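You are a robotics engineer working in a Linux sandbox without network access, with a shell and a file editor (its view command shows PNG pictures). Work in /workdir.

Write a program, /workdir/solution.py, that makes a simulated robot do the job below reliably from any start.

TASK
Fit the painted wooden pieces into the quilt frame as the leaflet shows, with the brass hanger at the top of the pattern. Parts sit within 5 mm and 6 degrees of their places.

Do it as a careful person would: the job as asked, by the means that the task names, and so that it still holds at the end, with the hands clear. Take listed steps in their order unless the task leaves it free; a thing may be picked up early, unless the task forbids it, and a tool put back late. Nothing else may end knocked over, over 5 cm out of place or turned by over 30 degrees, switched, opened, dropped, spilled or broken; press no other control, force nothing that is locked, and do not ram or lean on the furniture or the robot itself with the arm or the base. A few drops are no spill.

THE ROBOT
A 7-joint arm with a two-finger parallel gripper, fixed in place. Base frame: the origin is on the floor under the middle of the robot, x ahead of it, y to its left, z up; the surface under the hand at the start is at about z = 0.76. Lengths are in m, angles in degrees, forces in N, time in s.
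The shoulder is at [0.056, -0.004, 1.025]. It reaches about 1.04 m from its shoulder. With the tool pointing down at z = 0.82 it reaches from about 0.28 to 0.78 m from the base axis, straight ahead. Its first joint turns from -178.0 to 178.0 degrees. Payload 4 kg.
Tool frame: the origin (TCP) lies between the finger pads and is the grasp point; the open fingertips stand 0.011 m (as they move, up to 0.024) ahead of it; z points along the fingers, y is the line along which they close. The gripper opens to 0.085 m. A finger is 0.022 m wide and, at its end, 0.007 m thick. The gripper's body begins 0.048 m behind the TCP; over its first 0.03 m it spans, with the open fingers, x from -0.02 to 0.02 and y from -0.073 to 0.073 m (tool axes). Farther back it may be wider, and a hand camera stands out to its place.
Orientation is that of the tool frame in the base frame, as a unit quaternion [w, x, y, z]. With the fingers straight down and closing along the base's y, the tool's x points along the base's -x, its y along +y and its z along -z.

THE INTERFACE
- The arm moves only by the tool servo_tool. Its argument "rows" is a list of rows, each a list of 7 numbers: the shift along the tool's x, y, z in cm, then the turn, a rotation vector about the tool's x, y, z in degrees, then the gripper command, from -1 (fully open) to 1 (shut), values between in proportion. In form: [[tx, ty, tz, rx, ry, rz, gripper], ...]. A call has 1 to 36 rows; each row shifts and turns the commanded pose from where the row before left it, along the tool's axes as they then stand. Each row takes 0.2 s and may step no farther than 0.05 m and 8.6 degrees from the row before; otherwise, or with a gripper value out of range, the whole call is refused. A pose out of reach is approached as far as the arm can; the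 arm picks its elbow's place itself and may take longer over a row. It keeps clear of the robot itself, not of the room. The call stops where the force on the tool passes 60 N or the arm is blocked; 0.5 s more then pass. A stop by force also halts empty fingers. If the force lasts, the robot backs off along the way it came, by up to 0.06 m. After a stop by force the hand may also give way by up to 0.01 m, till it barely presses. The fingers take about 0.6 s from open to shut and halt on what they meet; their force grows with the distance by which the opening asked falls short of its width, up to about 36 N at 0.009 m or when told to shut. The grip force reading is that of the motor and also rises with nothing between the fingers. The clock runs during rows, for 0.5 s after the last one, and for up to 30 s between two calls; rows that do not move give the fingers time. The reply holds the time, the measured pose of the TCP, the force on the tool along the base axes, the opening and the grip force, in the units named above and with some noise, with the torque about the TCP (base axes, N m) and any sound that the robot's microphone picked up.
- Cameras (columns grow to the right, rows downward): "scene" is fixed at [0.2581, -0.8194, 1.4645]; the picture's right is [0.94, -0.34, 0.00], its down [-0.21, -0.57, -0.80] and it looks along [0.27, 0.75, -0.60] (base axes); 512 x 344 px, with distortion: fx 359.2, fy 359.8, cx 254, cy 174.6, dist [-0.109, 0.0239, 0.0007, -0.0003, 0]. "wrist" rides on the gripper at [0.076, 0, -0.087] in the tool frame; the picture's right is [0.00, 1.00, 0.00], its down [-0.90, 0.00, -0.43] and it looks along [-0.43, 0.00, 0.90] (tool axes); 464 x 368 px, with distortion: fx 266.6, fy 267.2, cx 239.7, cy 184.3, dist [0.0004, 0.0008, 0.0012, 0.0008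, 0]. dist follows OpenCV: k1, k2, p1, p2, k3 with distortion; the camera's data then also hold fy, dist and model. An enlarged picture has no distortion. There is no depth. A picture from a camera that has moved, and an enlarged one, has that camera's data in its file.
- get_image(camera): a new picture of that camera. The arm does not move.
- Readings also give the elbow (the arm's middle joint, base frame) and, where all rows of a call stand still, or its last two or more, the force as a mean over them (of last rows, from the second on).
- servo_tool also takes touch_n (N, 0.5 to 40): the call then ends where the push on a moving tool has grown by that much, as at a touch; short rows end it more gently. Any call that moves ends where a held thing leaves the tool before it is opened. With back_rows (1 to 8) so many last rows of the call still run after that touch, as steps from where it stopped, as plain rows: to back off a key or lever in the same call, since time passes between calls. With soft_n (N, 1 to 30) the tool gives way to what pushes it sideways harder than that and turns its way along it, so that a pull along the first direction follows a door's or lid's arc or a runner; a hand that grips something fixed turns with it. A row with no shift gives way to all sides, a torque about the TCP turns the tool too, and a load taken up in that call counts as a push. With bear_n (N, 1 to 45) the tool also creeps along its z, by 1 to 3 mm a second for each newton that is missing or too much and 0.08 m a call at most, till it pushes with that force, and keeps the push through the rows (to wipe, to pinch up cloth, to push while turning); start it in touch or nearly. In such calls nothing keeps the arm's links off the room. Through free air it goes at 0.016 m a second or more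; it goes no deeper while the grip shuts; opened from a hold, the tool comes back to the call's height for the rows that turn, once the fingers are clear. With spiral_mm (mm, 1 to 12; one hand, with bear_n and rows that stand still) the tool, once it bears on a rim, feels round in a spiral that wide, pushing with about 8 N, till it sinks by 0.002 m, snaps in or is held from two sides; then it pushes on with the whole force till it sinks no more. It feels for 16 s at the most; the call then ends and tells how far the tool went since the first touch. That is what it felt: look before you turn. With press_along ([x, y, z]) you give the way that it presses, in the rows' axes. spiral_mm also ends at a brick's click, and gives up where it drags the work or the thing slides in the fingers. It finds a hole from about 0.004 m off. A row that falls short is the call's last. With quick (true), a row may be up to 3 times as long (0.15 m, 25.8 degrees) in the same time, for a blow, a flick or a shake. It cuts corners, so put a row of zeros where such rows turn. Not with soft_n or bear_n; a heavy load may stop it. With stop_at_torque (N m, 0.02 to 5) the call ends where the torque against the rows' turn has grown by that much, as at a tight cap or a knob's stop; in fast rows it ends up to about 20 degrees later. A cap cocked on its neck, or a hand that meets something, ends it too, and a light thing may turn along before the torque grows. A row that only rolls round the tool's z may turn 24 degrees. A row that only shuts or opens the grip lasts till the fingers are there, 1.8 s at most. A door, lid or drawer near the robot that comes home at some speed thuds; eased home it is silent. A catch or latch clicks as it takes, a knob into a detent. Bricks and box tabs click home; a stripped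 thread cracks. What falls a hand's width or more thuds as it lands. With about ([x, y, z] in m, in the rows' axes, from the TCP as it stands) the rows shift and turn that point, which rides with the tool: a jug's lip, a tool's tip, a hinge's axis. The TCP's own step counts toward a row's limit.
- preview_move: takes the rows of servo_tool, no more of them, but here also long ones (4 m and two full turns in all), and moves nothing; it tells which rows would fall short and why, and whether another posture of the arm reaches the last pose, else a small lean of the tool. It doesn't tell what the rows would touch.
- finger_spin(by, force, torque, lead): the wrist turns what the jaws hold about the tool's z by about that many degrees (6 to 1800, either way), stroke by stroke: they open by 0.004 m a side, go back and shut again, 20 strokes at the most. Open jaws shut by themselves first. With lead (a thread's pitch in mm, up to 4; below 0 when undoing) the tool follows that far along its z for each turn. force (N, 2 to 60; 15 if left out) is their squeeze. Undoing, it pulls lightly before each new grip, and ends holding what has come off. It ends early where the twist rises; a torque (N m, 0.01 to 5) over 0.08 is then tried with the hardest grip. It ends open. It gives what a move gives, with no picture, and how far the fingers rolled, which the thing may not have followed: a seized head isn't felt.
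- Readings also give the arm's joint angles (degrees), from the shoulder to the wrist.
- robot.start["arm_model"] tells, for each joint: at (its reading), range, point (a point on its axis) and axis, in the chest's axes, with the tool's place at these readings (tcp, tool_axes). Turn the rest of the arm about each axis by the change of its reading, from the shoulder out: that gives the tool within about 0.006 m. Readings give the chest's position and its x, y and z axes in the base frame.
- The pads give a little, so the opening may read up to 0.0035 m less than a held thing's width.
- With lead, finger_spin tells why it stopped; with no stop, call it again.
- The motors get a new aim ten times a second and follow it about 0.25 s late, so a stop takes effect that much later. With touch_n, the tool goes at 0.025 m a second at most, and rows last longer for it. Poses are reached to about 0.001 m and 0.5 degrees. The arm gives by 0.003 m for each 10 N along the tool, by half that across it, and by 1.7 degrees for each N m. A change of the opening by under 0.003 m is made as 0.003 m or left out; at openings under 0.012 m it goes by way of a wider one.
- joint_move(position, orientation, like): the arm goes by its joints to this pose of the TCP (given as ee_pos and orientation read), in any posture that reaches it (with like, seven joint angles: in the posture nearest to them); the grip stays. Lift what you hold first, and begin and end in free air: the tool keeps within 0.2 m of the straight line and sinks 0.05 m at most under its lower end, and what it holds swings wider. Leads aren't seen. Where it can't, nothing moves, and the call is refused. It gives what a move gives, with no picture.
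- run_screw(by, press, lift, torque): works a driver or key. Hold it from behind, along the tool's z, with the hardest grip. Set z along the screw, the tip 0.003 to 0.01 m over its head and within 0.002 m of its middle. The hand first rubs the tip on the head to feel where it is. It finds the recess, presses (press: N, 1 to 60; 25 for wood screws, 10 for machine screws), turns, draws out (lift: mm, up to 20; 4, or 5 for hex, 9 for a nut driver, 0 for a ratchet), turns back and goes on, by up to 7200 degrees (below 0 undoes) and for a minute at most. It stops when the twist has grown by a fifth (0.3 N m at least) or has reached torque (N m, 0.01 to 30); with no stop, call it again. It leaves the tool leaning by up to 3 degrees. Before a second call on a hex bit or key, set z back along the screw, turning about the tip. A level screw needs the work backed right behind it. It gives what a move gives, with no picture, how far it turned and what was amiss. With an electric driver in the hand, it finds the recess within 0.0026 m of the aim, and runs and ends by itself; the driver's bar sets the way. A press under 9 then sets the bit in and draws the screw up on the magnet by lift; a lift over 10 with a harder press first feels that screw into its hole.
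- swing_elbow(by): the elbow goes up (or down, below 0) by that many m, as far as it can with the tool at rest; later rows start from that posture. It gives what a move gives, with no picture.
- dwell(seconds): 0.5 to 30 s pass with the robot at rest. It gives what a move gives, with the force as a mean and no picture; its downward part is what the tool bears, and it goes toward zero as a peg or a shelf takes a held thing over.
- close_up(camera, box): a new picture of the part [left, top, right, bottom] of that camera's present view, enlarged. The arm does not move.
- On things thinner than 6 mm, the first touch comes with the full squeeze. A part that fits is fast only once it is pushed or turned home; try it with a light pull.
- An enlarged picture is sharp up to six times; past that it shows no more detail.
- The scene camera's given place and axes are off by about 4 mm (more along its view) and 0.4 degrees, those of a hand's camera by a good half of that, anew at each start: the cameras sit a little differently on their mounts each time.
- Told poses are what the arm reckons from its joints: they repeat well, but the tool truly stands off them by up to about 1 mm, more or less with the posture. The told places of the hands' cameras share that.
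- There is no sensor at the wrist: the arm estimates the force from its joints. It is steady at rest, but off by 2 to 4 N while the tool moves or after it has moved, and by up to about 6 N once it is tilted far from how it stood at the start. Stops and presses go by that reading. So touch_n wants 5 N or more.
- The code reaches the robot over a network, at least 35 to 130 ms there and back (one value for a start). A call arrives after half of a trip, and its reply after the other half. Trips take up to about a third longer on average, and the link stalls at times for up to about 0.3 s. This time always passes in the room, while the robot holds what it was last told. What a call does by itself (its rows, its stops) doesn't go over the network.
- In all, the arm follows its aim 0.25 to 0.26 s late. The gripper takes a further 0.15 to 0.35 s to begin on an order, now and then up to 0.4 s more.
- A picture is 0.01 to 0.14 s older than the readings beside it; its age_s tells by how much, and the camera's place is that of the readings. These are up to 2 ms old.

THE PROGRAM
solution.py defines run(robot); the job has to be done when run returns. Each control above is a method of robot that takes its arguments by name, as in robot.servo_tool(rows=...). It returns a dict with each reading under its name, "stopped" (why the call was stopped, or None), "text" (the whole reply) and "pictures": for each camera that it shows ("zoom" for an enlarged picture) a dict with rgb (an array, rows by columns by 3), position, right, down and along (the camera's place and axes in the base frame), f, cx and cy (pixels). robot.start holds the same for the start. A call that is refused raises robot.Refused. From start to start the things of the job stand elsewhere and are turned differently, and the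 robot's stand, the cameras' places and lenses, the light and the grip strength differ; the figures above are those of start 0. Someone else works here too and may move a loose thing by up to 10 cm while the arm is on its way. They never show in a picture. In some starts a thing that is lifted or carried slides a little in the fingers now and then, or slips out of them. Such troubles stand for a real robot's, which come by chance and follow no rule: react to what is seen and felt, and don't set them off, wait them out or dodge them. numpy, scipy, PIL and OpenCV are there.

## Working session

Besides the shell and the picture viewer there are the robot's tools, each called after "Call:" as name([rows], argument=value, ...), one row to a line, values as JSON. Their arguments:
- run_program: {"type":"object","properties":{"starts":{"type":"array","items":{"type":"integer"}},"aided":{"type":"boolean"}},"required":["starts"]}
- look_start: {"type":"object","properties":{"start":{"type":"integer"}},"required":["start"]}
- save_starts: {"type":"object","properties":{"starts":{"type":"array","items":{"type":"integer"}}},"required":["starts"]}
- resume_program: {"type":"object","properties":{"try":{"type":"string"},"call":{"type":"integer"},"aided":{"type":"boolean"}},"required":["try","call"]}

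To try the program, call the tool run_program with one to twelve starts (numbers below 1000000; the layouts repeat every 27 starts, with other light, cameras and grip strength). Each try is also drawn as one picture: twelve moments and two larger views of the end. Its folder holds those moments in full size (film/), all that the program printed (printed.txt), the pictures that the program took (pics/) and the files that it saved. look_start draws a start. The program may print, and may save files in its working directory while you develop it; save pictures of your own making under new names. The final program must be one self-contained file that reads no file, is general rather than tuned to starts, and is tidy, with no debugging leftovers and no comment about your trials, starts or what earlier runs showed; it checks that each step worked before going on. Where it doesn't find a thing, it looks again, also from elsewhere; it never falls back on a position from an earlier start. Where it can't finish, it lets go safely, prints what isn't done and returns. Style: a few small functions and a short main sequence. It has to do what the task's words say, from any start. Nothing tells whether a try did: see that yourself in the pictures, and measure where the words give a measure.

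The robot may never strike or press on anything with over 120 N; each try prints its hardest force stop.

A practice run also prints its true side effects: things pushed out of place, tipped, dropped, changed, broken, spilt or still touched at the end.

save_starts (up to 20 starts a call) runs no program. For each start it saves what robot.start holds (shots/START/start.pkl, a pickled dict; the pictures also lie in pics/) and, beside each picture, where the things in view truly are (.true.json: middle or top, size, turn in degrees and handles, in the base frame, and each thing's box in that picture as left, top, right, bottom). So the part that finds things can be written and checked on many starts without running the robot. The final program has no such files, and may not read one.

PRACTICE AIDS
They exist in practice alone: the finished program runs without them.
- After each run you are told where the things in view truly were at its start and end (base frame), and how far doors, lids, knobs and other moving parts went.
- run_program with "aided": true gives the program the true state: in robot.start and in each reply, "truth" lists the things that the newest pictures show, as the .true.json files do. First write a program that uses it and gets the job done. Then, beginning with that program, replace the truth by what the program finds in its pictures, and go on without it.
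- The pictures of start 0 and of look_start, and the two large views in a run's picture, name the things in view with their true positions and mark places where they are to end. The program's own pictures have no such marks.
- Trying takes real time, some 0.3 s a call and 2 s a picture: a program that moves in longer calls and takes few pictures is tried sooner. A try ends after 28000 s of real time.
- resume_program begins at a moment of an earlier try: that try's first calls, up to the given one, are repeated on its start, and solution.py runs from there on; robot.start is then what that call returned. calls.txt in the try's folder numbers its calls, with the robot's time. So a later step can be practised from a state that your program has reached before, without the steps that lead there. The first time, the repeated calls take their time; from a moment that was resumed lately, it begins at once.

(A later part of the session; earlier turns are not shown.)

```bash
cd /workdir && wc -l src/*.py && cat src/1_model.py src/4_scene.py
```

```text
  205 src/1_model.py
  198 src/2_vision.py
  257 src/3_find.py
   81 src/4_scene.py
  156 src/5_arm.py
  263 src/6_plan.py
  305 src/7_act.py
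   74 src/8_main.py
 1539 total
"""Fit the painted wooden pieces into the quilt frame, step by step as the leaflet shows.

Board, frame and pieces are boxes whose edges are fitted to pictures from the hand's camera.
A piece that lies on its side, askew or far off is first laid flat on the board. From there it
goes into the frame one end first and is slid outward against its neighbour.
"""
import itertools
from collections import namedtuple

import cv2
import numpy as np
from scipy.spatial.transform import Rotation

# ---------------------------------------------------------------- geometry

UP = np.array([0.0, 0.0, 1.0])
DOWN = np.diag([1.0, -1.0, -1.0])
SIGNS = np.array(list(itertools.product((-1, 1), repeat=3)), float)
Box = namedtuple("Box", "pose half")


def turn(axis, degrees):
    """Rotation about a unit vector, or about the axis named 'x', 'y' or 'z'."""
    axis = np.eye(3)["xyz".index(axis)] if isinstance(axis, str) else np.asarray(axis, float)
    return rotation_from(axis * np.radians(degrees))


def rotation_from(vector):
    return cv2.Rodrigues(np.asarray(vector, float))[0]


def rotation_vector(rotation):
    return Rotation.from_matrix(rotation).as_rotvec()


def swing(first, second):
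    """Rotation vector of the shortest turn from one unit vector to another."""
    axis = np.cross(first, second)
    return unit(axis) * np.arctan2(np.linalg.norm(axis), first @ second)


def unit(vector):
    return vector / (np.linalg.norm(vector) + 1e-12)


def heading(vector):
    return np.degrees(np.arctan2(vector[1], vector[0]))


def wrap(degrees):
    return (degrees + 180) % 360 - 180


def pose(position=(0, 0, 0), rotation=np.eye(3)):
    result = np.eye(4)
    result[:3, :3], result[:3, 3] = rotation, position
    return result


def inverse(p):
    return pose(-p[:3, :3].T @ p[:3, 3], p[:3, :3].T)


def shifted(p, shift):
    return pose(p[:3, 3] + shift, p[:3, :3])


def backed(p, length):
    return shifted(p, -length * p[:3, 2])


def turned_about(point, rotation):
    return pose(point - rotation @ point, rotation)


def apply(p, points):
    return np.asarray(points, float) @ p[:3, :3].T + p[:3, 3]


def distance(first, second):
    """Metres and degrees between two poses."""
    change = inverse(first) @ second
    return np.linalg.norm(change[:3, 3]), np.degrees(np.linalg.norm(rotation_vector(change[:3, :3])))


def corners(box):
    return apply(box.pose, SIGNS * box.half)


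def underside(box):
    return box.pose[2, 3] - abs(box.pose[2, :3]) @ box.half


def span(base, xs, ys, zs):
    """The box that covers these ranges of the axes of the pose `base`."""
    ranges = np.array([xs, ys, zs], float)
    return Box(base @ pose(ranges.mean(1)), abs(ranges[:, 1] - ranges[:, 0]) / 2)


def moved(p, boxes):
    return [Box(p @ box.pose, box.half) for box in boxes]


def gaps(first, second, far=0.04):
    """Clearance, up to `far`, between each box of one list and each of another; below 0 in overlap."""
    (pa, ha), (pb, hb) = (map(np.array, zip(*boxes)) for boxes in (first, second))
    apart = pa[:, None, :3, 3] - pb[None, :, :3, 3]
    outside = np.maximum(abs(np.einsum("abi,bij->abj", apart, pb[:, :3, :3])) - hb, 0)
    a, b = np.nonzero(np.linalg.norm(outside, axis=-1) < np.linalg.norm(ha, axis=1)[:, None] + far)
    ra, rb = pa[a, :3, :3], pb[b, :3, :3]
    crossed = np.cross(ra.swapaxes(1, 2)[:, :, None], rb.swapaxes(1, 2)[:, None]).reshape(-1, 9, 3)
    length = np.linalg.norm(crossed, axis=-1, keepdims=True)
    crossed = np.where(length > 1e-3, crossed / (length + 1e-12), UP)
    axes = np.concatenate([ra.swapaxes(1, 2), rb.swapaxes(1, 2), crossed], 1)
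    free = abs(axes @ apart[a, b, :, None]) - abs(axes @ ra) @ ha[a, :, None] - abs(axes @ rb) @ hb[b, :, None]
    result = np.full(apart.shape[:2], far)
    result[a, b] = np.minimum(free.max((1, 2)), far)
    return result


# ---------------------------------------------------------------- the job and the hand

CELL, PLAY, CHAMFER = 0.026, 0.0003, 0.0012
DESK_Z, BOARD_Z, FLOOR_Z, RIM_Z = 0.760, 0.772, 0.789, 0.795
BOARD_HALF = np.array([0.15, 0.385, 0.006])
FRAME_HALF, TRAY_HALF = 0.111, 0.0912
PAD_HALF, WIDEST = 0.011, 0.085

# The leaflet's steps: colour, length in cells, height, middle in cells (toward the hanger,
# to the left) and the side of the frame that the piece is laid against.
TOP, LEFT, BOTTOM, RIGHT, MIDDLE = (1, 0), (0, 1), (-1, 0), (0, -1), (0, 0)
LEAFLET = [
    ("long brown strip", "brown", 7, 0.014, (0, 3), LEFT),
    ("short brown strip", "brown", 6, 0.014, (-3, -0.5), BOTTOM),
    ("long cream strip", "cream", 6, 0.014, (0.5, -3), RIGHT),
    ("short cream strip", "cream", 5, 0.014, (3, 0), TOP),
    ("long blue strip", "blue", 5, 0.021, (0, 2), LEFT),
    ("short blue strip", "blue", 4, 0.021, (-2, -0.5), BOTTOM),
    ("long orange strip", "orange", 4, 0.021, (0.5, -2), RIGHT),
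    ("short orange strip", "orange", 3, 0.021, (2, 0), TOP),
    ("long teal strip", "teal", 3, 0.031, (0, 1), LEFT),
    ("short teal strip", "teal", 2, 0.031, (-1, -0.5), BOTTOM),
    ("long yellow strip", "yellow", 2, 0.031, (0.5, -1), RIGHT),
    ("short yellow strip", "yellow", 1, 0.031, (1, 0), TOP),
    ("red center block", "red", 1, 0.040, (0, 0), MIDDLE),
]


class Piece:
    """A wooden piece: x runs along it, and z is its height as it lies in the frame."""

    def __init__(self, name, colour, cells, height, middle, side):
        self.name, self.colour = name, colour
        self.half = np.array([cells * CELL - PLAY, CELL - PLAY, height]) / 2
        self.outward = np.array([*side, 0.0])
        middle = np.array([*middle, 0]) * CELL
        ring = 3 - round(middle @ self.outward / CELL)
        snug = TRAY_HALF - (2 * ring + 1) * self.half[1] - middle @ self.outward
        self.place = pose(middle + snug * self.outward + UP * height / 2, turn("z", heading(side) - 90))
        self.pose, self.seated = None, False
        self.matches, self.failed_grips = [], []

    @property
    def box(self):
        return Box(self.pose, self.half)

    def symmetries(self):
        """The turns that leave the upright piece as it is."""
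        step = 90 if self.half[0] == self.half[1] else 180
        return [pose(rotation=turn("z", a) @ turn("x", b)) for a in range(0, 360, step) for b in (0, 180)]


def frame_boxes(frame):
    """Base and rails; the frame's pose is the middle of its floor, with x toward the hanger."""
    out, rail, up = (-FRAME_HALF, FRAME_HALF), (TRAY_HALF, FRAME_HALF), (0, RIM_Z - FLOOR_Z)
    rails = [span(frame @ pose(rotation=turn("z", a)), rail, out, up) for a in (0, 90, 180, 270)]
    return [span(frame, out, out, (BOARD_Z - FLOOR_Z, 0))] + rails


def tip_ahead(opening):
    """How far the fingertips stand ahead of the TCP: they swing on 57 mm links."""
    return 0.0242 - 0.057 + np.sqrt(0.057 ** 2 - (opening / 2 - 0.0055) ** 2)


def hand_boxes(opening):
    """The hand's bulk in tool axes: the fingers' parts in pairs from the pads on, then body, camera and wrist."""
    tip, y, fixed = tip_ahead(opening), opening / 2, np.eye(4)
    spread = np.degrees(np.arcsin((y - 0.0055) / 0.057))
    inner, outer = pose((0, 0.0132, -0.0775), turn("x", -spread)), pose((0, 0.0306, -0.0835), turn("x", 40 - spread))
    finger = [span(fixed, (-PAD_HALF, PAD_HALF), (y, y + 0.0075), (tip - 0.040, tip)),
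              span(fixed, (-0.008, 0.008), (y, y + 0.0135), (tip - 0.040, tip - 0.004)),
              span(fixed, (-0.014, 0.014), (y, y + 0.031), (tip - 0.058, tip - 0.038)),
              span(inner, (-0.020, 0.020), (-0.007, 0.007), (0, 0.063)),
              span(outer, (-0.014, 0.014), (0.018, 0.043), (-0.011, 0.050))]
    body = [((-0.020, 0.020), (-0.044, 0.044), (-0.095, -0.060)),
            ((-0.039, 0.039), (-0.026, 0.026), (-0.130, -0.075)),
            ((-0.028, 0.028), (-0.040, 0.040), (-0.130, -0.075)),
            ((-0.066, 0.000), (-0.020, 0.020), (-0.135, -0.080)),
            ((0.060, 0.105), (-0.020, 0.020), (-0.135, -0.078)),
            ((0.000, 0.090), (-0.050, 0.050), (-0.200, -0.130)),
            ((-0.048, 0.048), (-0.048, 0.048), (-0.360, -0.130))]
    pairs = [Box(side @ box.pose, box.half) for box in finger for side in (fixed, np.diag([-1, -1, 1, 1]))]
    return pairs + [span(fixed, *ranges) for ranges in body]


# ---------------------------------------------------------------- the desk

# The things beside the board that the hand keeps clear of: their turn, and their ranges of
# x, y and z from the middle of the board's top.
DESK_THINGS = [
    (0, (0.165, 0.215), (-0.272, -0.118), (-0.012, 0.003)),    # coin sorter: foot,
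    (0, (0.150, 0.180), (-0.202, -0.188), (-0.012, 0.008)),    # knob,
    (0, (0.178, 0.215), (-0.250, -0.140), (-0.012, 0.085)),    # tubes,
    (0, (0.205, 0.310), (-0.274, -0.116), (-0.012, 0.085)),    # body,
    (0, (0.167, 0.310), (-0.272, -0.118), (0.088, 0.170)),     # head,
    (0, (0.234, 0.260), (-0.292, -0.270), (0.032, 0.096)),     # crank
    (0, (0.237, 0.257), (-0.334, -0.270), (0.032, 0.054)),     # and its handle
    (0, (0.177, 0.390), (-0.700, -0.434), (-0.012, 0.094)),    # pile of papers
    (8, (0.089, 0.295), (-0.690, -0.417), (0.093, 0.103)),     # and the magazine on top
    (0, (0.123, 0.355), (0.450, 0.620), (-0.012, 0.003)),      # stapler: plate
    (0, (0.270, 0.360), (0.470, 0.580), (-0.012, 0.050)),      # and arm
]


def grown(boxes, margin):
    return [Box(box.pose, box.half + margin) for box in boxes]


class Scene:
    """What is known of the desk: board, frame, pieces, leaflet and the things around them."""

    def __init__(self, board):
        self.board, self.frame, self.surveyed = board, None, False
        self.leaflet = board @ LEAFLET_STAND
        self.pieces = [Piece(*row) for row in LEAFLET]

    def ground(self):
        desk = span(np.eye(4), (-2, 2), (-2, 2), (0, DESK_Z))
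        return [desk, Box(shifted(self.board, -UP * BOARD_HALF[2]), BOARD_HALF)]

    def fixtures(self):
        things = [span(self.board @ pose(rotation=turn("z", a)), *ranges) for a, *ranges in DESK_THINGS]
        return things + [Box(self.leaflet @ pose(-UP * 0.06), LEAFLET_HALF + UP * 0.06)]

    def quilt(self, without=None):
        if self.frame is None:
            return []
        return frame_boxes(self.frame) + [p.box for p in self.pieces if p.seated and p is not without]

    def loose(self, without=None):
        return [p for p in self.pieces if p.pose is not None and not p.seated and p is not without]

    def solids(self, without=None):
        return self.ground() + self.fixtures() + self.quilt(without) + [p.box for p in self.loose(without)]

    def obstacles(self, without=None, margin=0.005, loose=True):
        """The solids, each grown by the room that the hand leaves it."""
        others = [p.box for p in self.loose(without) if loose]
        return (grown(self.ground(), 0.0015) + grown(self.fixtures(), margin)
                + grown(self.quilt(without), 0.0005) + grown(others, np.clip(margin / 2, 0.002, 0.004)))

    def support(self, point, without=None):
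        """Height of the surface that something at this point would lie on."""
        column = [Box(pose([*point[:2], 1]), np.array([0, 0, 1]))]
        boxes = self.ground() + self.quilt(without)
        return max(corners(box)[:, 2].max() for box, gap in zip(boxes, gaps(column, boxes)[0]) if gap <= 0)

    def move_frame(self, frame):
        for piece in self.pieces:
            if piece.seated:
                piece.pose = frame @ piece.place
        self.frame = frame

    def wall(self, piece, point):
        """Height of what stands at a point of the frame when it is this piece's turn."""
        for other in self.pieces[:self.pieces.index(piece)]:
            if (abs(apply(inverse(other.place), point)) < other.half + 0.002)[:2].all():
                return 2 * other.half[2]
        return RIM_Z - FLOOR_Z if abs(point[:2]).max() > TRAY_HALF else 0

    def standing_out(self, piece):
        """How far the piece stands out over its neighbours at the sides."""
        sides = apply(piece.place, [[0, -CELL, 0], [0, CELL, 0]])
        return 2 * piece.half[2] - max(self.wall(piece, side) for side in sides)
```

```bash
cd /workdir && cat src/6_plan.py
```

```text
# ---------------------------------------------------------------- planning

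CRUISE_Z, APPROACH, HOP = DESK_Z + 0.09, 0.045, 0.012
EYE, SIGHT = np.array([0.076, 0, -0.087]), np.array([-0.24, 0, 0.97])

# `tool` is where the hand grips and `held` how the piece then sits in it. A plan's action is
# "seat", "lay" or "drag"; the latter two leave the piece at the pose `end`.
Grip = namedtuple("Grip", "tool held width opening")
Plan = namedtuple("Plan", "action grip end")


def clearance(tools, boxes, obstacles):
    return gaps([box for tool in tools for box in moved(tool, boxes)], obstacles).min()


def route(arm, scene, goal, boxes, without=None):
    """Waypoints to the goal: up into free air, across, and down; the roomiest of a few."""
    obstacles = scene.obstacles(without)

    def rate(waypoints):
        poses = [p for a, b in zip(waypoints, waypoints[1:]) for p in arm.line(a, b, 0.012, 5)]
        room = clearance(poses, boxes, obstacles) if all(map(arm.reaches, poses[1:])) else -1
        return min(room, 0.012), -len(poses)

    def exits(tool):
        ways = []
        for back, height, pull in itertools.product((0, 0.06), (0, 0.06, 0.13), (0, 0.07)):
            first = arm.drawn_in(backed(tool, back)) if back else tool
            rise = max(CRUISE_Z + height - min(map(underside, moved(first, boxes))), 0)
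            way = [tool, first, arm.drawn_in(shifted(first, UP * rise - pull * scene.board[:3, 0]))]
            ways.append((rate(way[0 if back else 1:]), way))
        return sorted(ways, key=lambda way: way[0], reverse=True)

    best = ((-2, 0), None)
    for (rate1, out), (rate2, back) in itertools.product(exits(arm.aim)[:6], exits(goal)[:6]):
        bound = min(rate1[0], rate2[0])
        if bound > best[0][0] + 0.001:
            best = max(best, ((min(bound, rate([out[-1], back[-1]])[0]), 0), out + back[::-1]), key=lambda b: b[0])
    if best[0][0] < min(clearance([arm.aim], boxes, obstacles), 0) - 0.002:
        raise Trouble("there is no free way for the hand")
    return [b for a, b in zip(best[1], best[1][1:]) if max(distance(a, b)) > 1e-4]


def lookout(arm, scene, points, reach, side=0, twist=0):
    """A pose from which the camera has a free view of the points, leaning to one side if it can."""
    middle, obstacles, hand = np.mean(points, 0), scene.obstacles(margin=0.02), hand_boxes(WIDEST)
    outward, best = heading(middle - arm.shoulder), (-1, None)
    for lean, aside, turned, extra in sorted(
            itertools.product((10, 0, 20, 30, 40, 50), (0, -12, 12, -24, 24), (0, -30, 30, -60, 60), (0, 0.05)),
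            key=lambda c: abs(c[0] - 8) + 2 * abs(c[1]) + abs(c[2]) / 3 + 500 * c[3]):
        rotation = pointing(outward + twist + turned, turn("z", outward) @ np.radians([side + aside, -lean, 0]))
        tool = pose(middle - rotation @ (EYE + (reach + extra) * SIGHT), rotation)
        if arm.reaches(tool) and clearance([tool], hand, obstacles) > 0.005:
            seen = 1 - hidden(np.array(points), apply(tool, EYE), scene.fixtures()).mean()
            best = max(best, (seen, tool), key=lambda b: b[0])
            if seen == 1:
                break
    if best[1] is None:
        raise Trouble("the camera can't be brought there")
    return best[1]


def failed_before(piece, tool):
    return any(metres < 0.015 and degrees < 10 for metres, degrees in (distance(tool, t) for t in piece.failed_grips))


def grips(arm, piece, obstacles, depths, pitches, rolls=(0,), yaws=(0,), shifts=(0,), axes=range(3)):
    """Grips that the arm reaches without touching anything, the plainest first.

    The hand may pitch about the line that it closes along. It may also roll or yaw against the
    piece, which the closing pads then square up."""
    top = abs(piece.pose[2, :3]).argmax()
    up, options = np.eye(3)[top] * np.sign(piece.pose[2, top]), []
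    for axis, flip, pitch, roll, yaw, shift in itertools.product(axes, (1, -1), pitches, rolls, yaws, shifts):
        if axis == top:
            continue
        across = np.eye(3)[axis] * flip
        along, askew = np.cross(up, across), turn(up, yaw) @ turn(np.cross(up, across), roll)
        opening = 2 * abs(askew @ across) @ piece.half + 0.013
        length = abs(along) @ piece.half
        if opening > WIDEST + 0.0065 or yaw and length > 0.03 or (1 - abs(shift)) * length < 0.008:
            continue
        rotation = turn(across, pitch) @ np.array([along, across, -up]).T
        lean, _, twist = arm.attitude(piece.pose @ pose(rotation=askew @ rotation))
        cost = (abs(pitch) / 2 + np.degrees(np.linalg.norm(lean)) / 2 + 1.5 * abs(roll) + 0.6 * abs(yaw)
                + 40 * abs(shift) + abs(twist) / 12 + 200 * opening)
        tip = shift * length * along + up * (piece.half[top] + PAD_HALF * abs(rotation[:, 0] @ up))
        options.append((cost, askew, rotation, tip, roll, 2 * piece.half[axis], min(opening, WIDEST)))
    for _, askew, rotation, tip, roll, width, opening in sorted(options, key=lambda o: o[0]):
        hand, fingers = hand_boxes(opening), hand_boxes(width)[:4]
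        for depth in (d for d in depths if d - width / 2 * abs(np.sin(np.radians(roll))) > 0.0045):
            relative = backed(pose(tip - depth * up, rotation), tip_ahead(width))
            tool = piece.pose @ pose(rotation=askew) @ relative
            way = [tool, shifted(tool, UP * HOP), backed(tool, APPROACH / 2), backed(tool, APPROACH)]
            if failed_before(piece, tool) or not all(map(arm.reaches, way)):
                break
            if clearance(way, hand[6:], obstacles) < -0.004:
                break
            if min(clearance(way, hand, obstacles), clearance([tool], fingers, obstacles)) >= 0:
                yield Grip(tool, inverse(relative), width, opening)
                break


def seatings(arm, scene, piece, held):
    """Poses of the held piece at its place that the arm reaches, rolled a little if need be."""
    found = []
    for roll, symmetry in itertools.product((0, 2, -2, 4, -4, 6, -6), piece.symmetries()):
        seat = scene.frame @ piece.place @ pose(UP * piece.half[1] * abs(np.radians(roll)), turn("x", roll))
        tool = seat @ symmetry @ inverse(held)
        square = not piece.outward.any() or abs(tool[:3, 1] @ seat[:3, 1]) > 0.9
        if square and tool[2, 2] < -0.9 and all(arm.reaches(shifted(tool, UP * h)) for h in (0, 0.04)):
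            if clearance([tool], hand_boxes(0.04), grown(scene.fixtures(), 0.01)) > 0:
                found.append((10 * abs(roll) + abs(arm.attitude(tool)[2]) / 10, seat, held @ inverse(symmetry)))
    return [(seat, held) for _, seat, held in sorted(found, key=lambda f: f[0])]


def plan_into_frame(arm, scene, piece, obstacles):
    if abs(piece.pose[2, 2]) > np.cos(np.radians(2)):
        depth = scene.standing_out(piece) - 0.0006
        axes = [axis for axis in (0, 1) if piece.half[axis] == piece.half[1]]
        for grip in grips(arm, piece, obstacles, [depth], (0, 6, -6, 12, -12), axes=axes):
            if seatings(arm, scene, piece, grip.held):
                return Plan("seat", grip, None)
    return None


def free_spots(scene, piece):
    """Points on the board, those with the most room around them first."""
    points = ground_grid(scene.board, (-0.09, 0.091), (-0.33, 0.34), 0.03, BOARD_Z + 0.005).reshape(-1, 3)
    room = gaps([Box(pose(p), np.zeros(3)) for p in points], scene.solids(piece)[2:], far=0.09).min(1)
    room -= 0.15 * abs(apply(inverse(scene.board), points)[:, 0])
    return points[np.argsort(-room)[:8]]


def way_out(tool):
    """Shifts by which the hand leaves a piece. With one finger over the other it first draws
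    away level, so that the upper finger tips the piece onto its foot."""
    back = -tool[:3, 2]
    first = 0.018 * unit(back * [1, 1, 0]) + UP * 0.003 if abs(tool[2, 1]) > 0.4 else 0.012 * back
    return first, 0.03 * back


def laying(arm, scene, piece, grip, rotations, spots):
    """Where on the board the held piece can be let go in one of these attitudes, turned as suits."""
    hand, options = hand_boxes(min(grip.width + 0.008, WIDEST)), []
    obstacles, others = scene.obstacles(piece, 0.015), scene.solids(piece)[2:]
    for rank, rotation in enumerate(rotations):
        rest = resting(piece.half, (0, 0), rotation, BOARD_Z)
        tool = rest @ inverse(grip.held)
        drop = max(BOARD_Z + 0.002 - min(map(underside, moved(tool, hand + hand_boxes(grip.width)))), 0)
        if tool[2, 2] > -np.cos(np.radians(58)) or drop > 0.007:
            continue
        for (order, spot), yaw in itertools.product(enumerate(spots), range(0, 360, 15)):
            release = pose([*spot[:2], drop], turn("z", yaw)) @ rest
            if arm.reaches(release @ inverse(grip.held)):
                twist = arm.attitude(release @ inverse(grip.held))[2]
                options.append((rank + order / 4 + abs(twist) / 60, release))
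    for _, release in sorted(options, key=lambda o: o[0]):
        box, tool = Box(release, piece.half), release @ inverse(grip.held)
        way = [tool, shifted(tool, UP * APPROACH), *(shifted(tool, s) for s in np.cumsum(way_out(tool), 0))]
        on_board = (abs(apply(inverse(scene.board), corners(box))[:, :2]) < BOARD_HALF[:2] - 0.02).all()
        if on_board and gaps([box], others).min() > 0.028 and all(map(arm.reaches, way)):
            if clearance(way, hand, obstacles[:2] + grown(obstacles[2:], 0.008)) >= 0:
                return release
    return None


def plan_onto_board(arm, scene, piece, obstacles, upright):
    """Lay the piece on the board: as it lies, or turned so far that it comes to rest upright."""
    level, top = levelled(piece.pose[:3, :3])[0], abs(piece.pose[2, :3]).argmax()
    rotations, spots = [level], free_spots(scene, piece)
    if upright and top != 2:
        least = np.degrees(np.arctan2(piece.half[2], piece.half[top])) + 11
        rotations = [turn(level[:, 1 - top], way * a) @ level for a in (90, 80, 70, 60, 55, 50.5)
                     for way in (1, -1) if a >= least]
    depths = np.arange(min(2 * piece.half[top] - 0.0025, 0.022), 0.005, -0.002)
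    pitches = [0] + [way * a for a in (8, 16, 25, 35, 45, 55) for way in (1, -1)]
    if len(rotations) > 1 and 2 * piece.half[1 - top] > WIDEST:
        depths, pitches = [0.007], pitches[:5]
    tried = {}
    for grip in grips(arm, piece, obstacles, depths, pitches, (0, 6, -6, 12, -12, 18, -18),
                      (0, 15, -15, 30, -30), (0, 0.35, -0.35, 0.7, -0.7)):
        key = (grip.held.round(3) + 0).tobytes()
        if key not in tried:
            tried[key] = laying(arm, scene, piece, grip, rotations, spots)
        if tried[key] is not None:
            return Plan("lay", grip, tried[key])
    return None


def drag_shifts(arm, scene, piece):
    """Free shifts that bring the piece nearer or into more open room, the best first."""
    outward, solids = heading(piece.pose[:3, 3] - arm.shoulder), scene.solids(piece)

    def merit(shift):
        column = Box(shifted(piece.pose, shift + UP * 0.05), piece.half + abs(piece.pose[2, :3]) * 0.05)
        beyond_reach = max(np.linalg.norm((column.pose[:3, 3] - arm.shoulder)[:2]) - 0.7, 0)
        elbow_room = gaps([Box(shifted(piece.pose, shift), piece.half)], solids[2:], far=0.025).min()
        return gaps([column], scene.fixtures(), far=0.08).min() - beyond_reach + 1.5 * elbow_room

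    shifts = [turn("z", outward + a) @ [d, 0, 0] for a in range(0, 360, 15) for d in (0.012, 0.02, 0.03, 0.045)]
    shifts = [s for s in shifts if merit(s) > merit(0 * s) + 0.004 and gaps(
        [Box(shifted(piece.pose, s * t + UP * 0.003), piece.half) for t in (0.3, 0.6, 1)], solids).min() > 0]
    return sorted(shifts, key=merit, reverse=True)


def plan_drag(arm, scene, piece, obstacles):
    """Press on a piece that can't be gripped where it is, and slide it toward open room."""
    outward, shifts = heading(piece.pose[:3, 3] - arm.shoulder), drag_shifts(arm, scene, piece)[:12]
    hand, top = hand_boxes(0), np.array([*piece.pose[:2, 3], corners(piece.box)[:, 2].max()])
    attitudes = itertools.product(range(0, 57, 7), range(-60, 61, 15), range(-135, 136, 15))
    for lean, aside, twist in sorted(attitudes, key=lambda a: a[0] + abs(a[1]) / 5 + abs(a[2]) / 10):
        rotation = pointing(outward + twist, turn("z", outward + aside) @ np.radians([0, -lean, 0]))
        tips = np.vstack([corners(box) for box in moved(pose(rotation=rotation), hand[:2])])
        tool = pose(top - tips[tips[:, 2] < tips[:, 2].min() + 0.002].mean(0), rotation)
        way = [backed(tool, APPROACH), backed(tool, APPROACH / 2), shifted(tool, UP * 0.004), tool]
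        if failed_before(piece, tool) or not all(map(arm.reaches, way)) or clearance(way, hand, obstacles) < 0:
            continue
        for shift in shifts:
            onward = [shifted(tool, shift / 2)] + [shifted(p, shift) for p in way]
            if all(map(arm.reaches, onward)) and clearance(onward, hand, obstacles) >= 0:
                return Plan("drag", Grip(tool, inverse(tool) @ piece.pose, 0, 0), shifted(piece.pose, shift))
    return None


def plan_grip(arm, scene, piece, obstacles, seating):
    """Seat the piece if it can be, else stand it upright on the board, else fetch it as it lies."""
    plan = plan_into_frame(arm, scene, piece, obstacles) if seating else None
    plan = plan or plan_onto_board(arm, scene, piece, obstacles, upright=True)
    if not plan and abs(piece.pose[2, :3]).argmax() != 2:
        plan = plan_onto_board(arm, scene, piece, obstacles, upright=False)
    return plan


def in_the_way(arm, scene, piece, margin, seating):
    """The loose piece, if any, that keeps the hand from gripping this one."""
    others = [other for other in scene.loose(piece) if gaps([piece.box], [other.box], far=0.1).min() < 0.1]
    plan = others and plan_grip(arm, scene, piece, scene.obstacles(piece, margin, loose=False), seating)
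    if not plan:
        return None
    way = [backed(plan.grip.tool, d) for d in (0, APPROACH / 2, APPROACH)]
    return min(others, key=lambda other: clearance(way, hand_boxes(plan.grip.opening), [other.box]))


def choose(arm, scene, piece, seating, depth):
    """The piece to take in hand next, which is this one or one in its way, and the plan for it."""
    home = [Box(scene.frame @ piece.place @ pose(UP * 0.02), piece.half + 0.015)]
    for other in scene.loose(piece):
        if seating and gaps(home, [other.box]).min() < 0:
            return choose(arm, scene, other, False, depth - 1)
    for margin in (0.008, 0.003):
        plan = plan_grip(arm, scene, piece, scene.obstacles(piece, margin), seating)
        other = not plan and depth > 0 and in_the_way(arm, scene, piece, margin, seating)
        choice = (piece, plan) if plan else other and choose(arm, scene, other, False, depth - 1)
        if choice:
            return choice
    for margin in (0.008, 0.003, 0):
        plan = plan_drag(arm, scene, piece, scene.obstacles(piece, margin))
        if plan:
            return piece, plan
    return None
```

```bash
cd /workdir && cat src/5_arm.py src/8_main.py
```

```text
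# ---------------------------------------------------------------- the arm

UPPER_ARM, FOREARM, WRIST_TO_TCP = 0.4208, 0.3143, 0.3095
LONGEST_REACH, EMPTY = 0.727, 0.008


class Trouble(Exception):
    """A step went otherwise than planned."""


def pointing(direction, lean=np.zeros(3)):
    """Fingers down with the camera toward a heading, then leant by a rotation vector."""
    return rotation_from(lean) @ turn("z", direction) @ DOWN


class Arm:
    """Moves the tool along straight lines, and keeps count of the pose that it was told to take."""

    def __init__(self, robot):
        self.robot, self.reply = robot, robot.start
        self.aim, self.grip, self.load = self.tool, -1.0, None
        self.mount, self.balance = None, np.ones(3)
        points = np.array(robot.start["arm_model"]["point"])
        self.shoulder = np.array(robot.start["chest position"]) + [*points[0, :2], points[1, 2]]

    @property
    def tool(self):
        w, x, y, z = self.reply["orientation"]
        return pose(self.reply["ee_pos"], Rotation.from_quat([x, y, z, w]).as_matrix())

    @property
    def opening(self):
        return self.reply["gripper_width"]

    @property
    def burden(self):
        """The held piece, if any, as a list of boxes in tool axes."""
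        return [Box(self.load[1], self.load[0].half)] if self.load else []

    @property
    def awry(self):
        """Whether the joints have strayed from the plain elbow-up posture."""
        angles = self.reply["joint angles"]
        return abs(angles[2]) > 45 or abs(angles[4]) > 110 or angles[5] < 5 or abs(angles[6]) > 165

    def call(self, control, **arguments):
        try:
            return getattr(self.robot, control)(**arguments)
        except self.robot.Refused as refusal:
            self.aim = self.tool
            raise Trouble(str(refusal)) from refusal

    def wrist(self, tool):
        return tool[:3, 3] - WRIST_TO_TCP * tool[:3, 2] - self.shoulder

    def attitude(self, tool):
        """The tool's lean, its heading, and that heading's twist away from the arm's own."""
        lean = swing(-UP, tool[:3, 2])
        outward = heading(self.wrist(tool))
        twist = wrap(heading(rotation_from(-lean) @ tool[:3, 0]) - outward)
        return lean, outward + twist, twist

    def reaches(self, tool):
        """Whether the arm can take this pose with its elbow up and its wrist well within its ranges."""
        wrist, fingers = self.wrist(tool), tool[:3, 2]
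        length = np.linalg.norm(wrist)
        if length > LONGEST_REACH or np.hypot(*wrist[:2]) < 0.25:
            return False
        out, up = wrist / length, unit(UP - wrist * wrist[2] / length ** 2)
        slant = np.arccos((length ** 2 + FOREARM ** 2 - UPPER_ARM ** 2) / (2 * length * FOREARM))
        forearm = np.cos(slant) * out - np.sin(slant) * up
        hinge = unit(np.cross(forearm, fingers))
        roll, bend, spin = np.degrees(np.arccos(np.clip(
            [hinge @ np.cross(up, out), forearm @ fingers, -hinge @ tool[:3, 1]], -1, 1)))
        return roll < 85 and 25 < bend < 112 and spin < 145 and abs(self.attitude(tool)[2]) < 145

    def drawn_in(self, tool):
        """The pose, moved toward the robot as far as the reach requires."""
        wrist = self.wrist(tool)
        excess = np.hypot(*wrist[:2]) - np.sqrt((LONGEST_REACH - 0.002) ** 2 - wrist[2] ** 2)
        return shifted(tool, -max(excess, 0) * unit(wrist * [1, 1, 0]))

    def line(self, start, goal, step, turn_step=7.0):
        """Poses along a straight line; the hand never turns through the end of its last joint."""
        (lean0, heading0, _), (lean1, heading1, _) = self.attitude(start), self.attitude(goal)
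        degrees = abs(heading1 - heading0) + np.degrees(np.linalg.norm(lean1 - lean0))
        count = int(max(distance(start, goal)[0] / step, degrees / turn_step)) + 1
        return [pose(start[:3, 3] * (1 - t) + goal[:3, 3] * t,
                     pointing(heading0 * (1 - t) + heading1 * t, lean0 * (1 - t) + lean1 * t))
                for t in np.arange(1, count + 1) / count]

    def follow(self, poses, **guard):
        """Run through the poses, one to a row. Gives the reason if the arm stopped short."""
        for first in range(0, len(poses), 36):
            rows = []
            for target in poses[first:first + 36]:
                change, self.aim = inverse(self.aim) @ target, target
                rows.append([*map(float, change[:3, 3] * 100),
                             *map(float, np.degrees(rotation_vector(change[:3, :3]))), self.grip])
            self.reply = self.call("servo_tool", rows=rows, **guard)
            metres, degrees = distance(self.tool, self.aim)
            stopped = self.reply["stopped"] or (metres > 0.008 or degrees > 3) and "the arm fell short of its aim"
            self.aim = self.tool if stopped else self.aim
            if self.load and self.opening < EMPTY:
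                piece, held = self.load
                piece.pose, self.load = self.tool @ held, None
                raise Trouble("it has slipped out of the fingers")
            if stopped:
                return stopped
        return None

    def move(self, goal, step=0.035):
        """Move through free air. What is left between aim and reading corrects the count of the aim."""
        stopped = self.follow(self.line(self.aim, goal, step) + [goal])
        if stopped:
            raise Trouble(stopped)
        error = inverse(self.aim) @ self.tool
        self.aim = self.aim @ pose(error[:3, 3] / 2, rotation_from(rotation_vector(error[:3, :3]) / 2))

    def feel(self, goal, force, step=0.003):
        """Move slowly; tells whether the tool met something on its way."""
        return bool(self.follow(self.line(self.aim, goal, step, 1.5), touch_n=force))

    def ease_off(self):
        """Stop pressing down."""
        self.follow([shifted(self.aim, UP * (self.tool[2, 3] + 0.0005 - self.aim[2, 3]))])

    def raise_elbow(self):
        if abs(self.reply["joint angles"][2]) > 22:
            self.reply = self.call("swing_elbow", by=0.1)

    def open_to(self, opening):
        grip = float(np.clip(1 - 2 * opening / WIDEST, -1, 1))
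        if abs(grip - self.grip) > 0.001:
            self.grip = grip
            self.follow([self.aim] * 3)

    def home(self):
        """A pose high over the near part of the desk."""
        outward = heading(self.wrist(self.tool))
        return pose([*(self.shoulder + turn("z", outward) @ [0.36, 0, 0])[:2], DESK_Z + 0.34], pointing(outward))

    def unwind(self):
        """Go home by the joints, into the plain elbow-up posture."""
        goal = self.home()
        x, y, z, w = map(float, Rotation.from_matrix(goal[:3, :3]).as_quat())
        self.reply = self.call("joint_move", position=goal[:3, 3].tolist(), orientation=[w, x, y, z],
                               like=[float(heading(goal[:3, 0])), 5, 0, 85, 0, 90, 0])
        self.aim = self.tool

    def view(self, masked=()):
        picture = self.call("get_image", camera="wrist")["pictures"]["wrist"]
        fingers = hand_boxes(self.opening)[:10]
        return View(picture, moved(self.tool, [*fingers, *masked]), self.mount, self.balance)


# ---------------------------------------------------------------- the job

def carry_out(arm, scene, piece, plan, views):
    if plan.action == "drag":
        drag(arm, scene, piece, plan.grip, plan.end, views)
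        return
    pick_up(arm, scene, piece, plan.grip, views)
    if plan.action == "seat":
        seat_piece(arm, scene, piece)
    else:
        lay_down(arm, scene, plan.grip, plan.end)


def advance(arm, scene, piece):
    """Take the piece one step toward its place, or first move another that is in the way."""
    views = locate(arm, scene, piece)
    if misfit(scene, piece, piece.pose) < 0.0035 and is_home(views, scene, piece):
        return
    choice = choose(arm, scene, piece, True, 2)
    if choice and choice[0] is not piece:
        piece = choice[0]
        views = locate(arm, scene, piece)
        choice = choose(arm, scene, piece, False, 0)
    if not choice:
        piece.failed_grips.clear()
        raise Trouble("there is no room to grip it")
    carry_out(arm, scene, *choice, views)


def put_in(arm, scene, piece):
    """Work at the piece till it is seated. After trouble the hand is freed; after more, the desk surveyed."""
    troubles, upset = 0, False
    for _ in range(18):
        if piece.seated or troubles > 8:
            break
        try:
            if upset:
                recover(arm, scene)
            if not scene.surveyed:
                survey(arm, scene)
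            upset = False
            advance(arm, scene, piece)
        except Trouble as trouble:
            print(f"{piece.name}: {trouble}")
            troubles, upset = troubles + 1, True
            scene.surveyed &= troubles % 2 == 1
    return piece.seated


def stand_back(arm, scene):
    """End with the hand empty and high over the frame, and see that every piece still shows in it."""
    for _ in range(3):
        try:
            recover(arm, scene)
            if scene.frame is not None:
                views = [look_at(arm, scene, [scene.frame[:3, 3]], 0.3, twist=twist) for twist in (70, -20)]
                scene.move_frame(fit_frame(views, scene)[0])
                for piece in scene.pieces:
                    piece.seated = piece.seated and painted(views, piece, scene.quilt(piece)) > 0.4
            return
        except Trouble as trouble:
            print(trouble)


def run(robot):
    arm = Arm(robot)
    scene = Scene(spot_board(View(robot.start["pictures"]["scene"])))
    for _ in range(2):
        went_well = all(put_in(arm, scene, piece) for piece in scene.pieces)
        stand_back(arm, scene)
        missing = [piece.name for piece in scene.pieces if not piece.seated]
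        if not went_well or not missing:
            break
    print("Not in place: " + ", ".join(missing) if missing else "All pieces are in place.")
```

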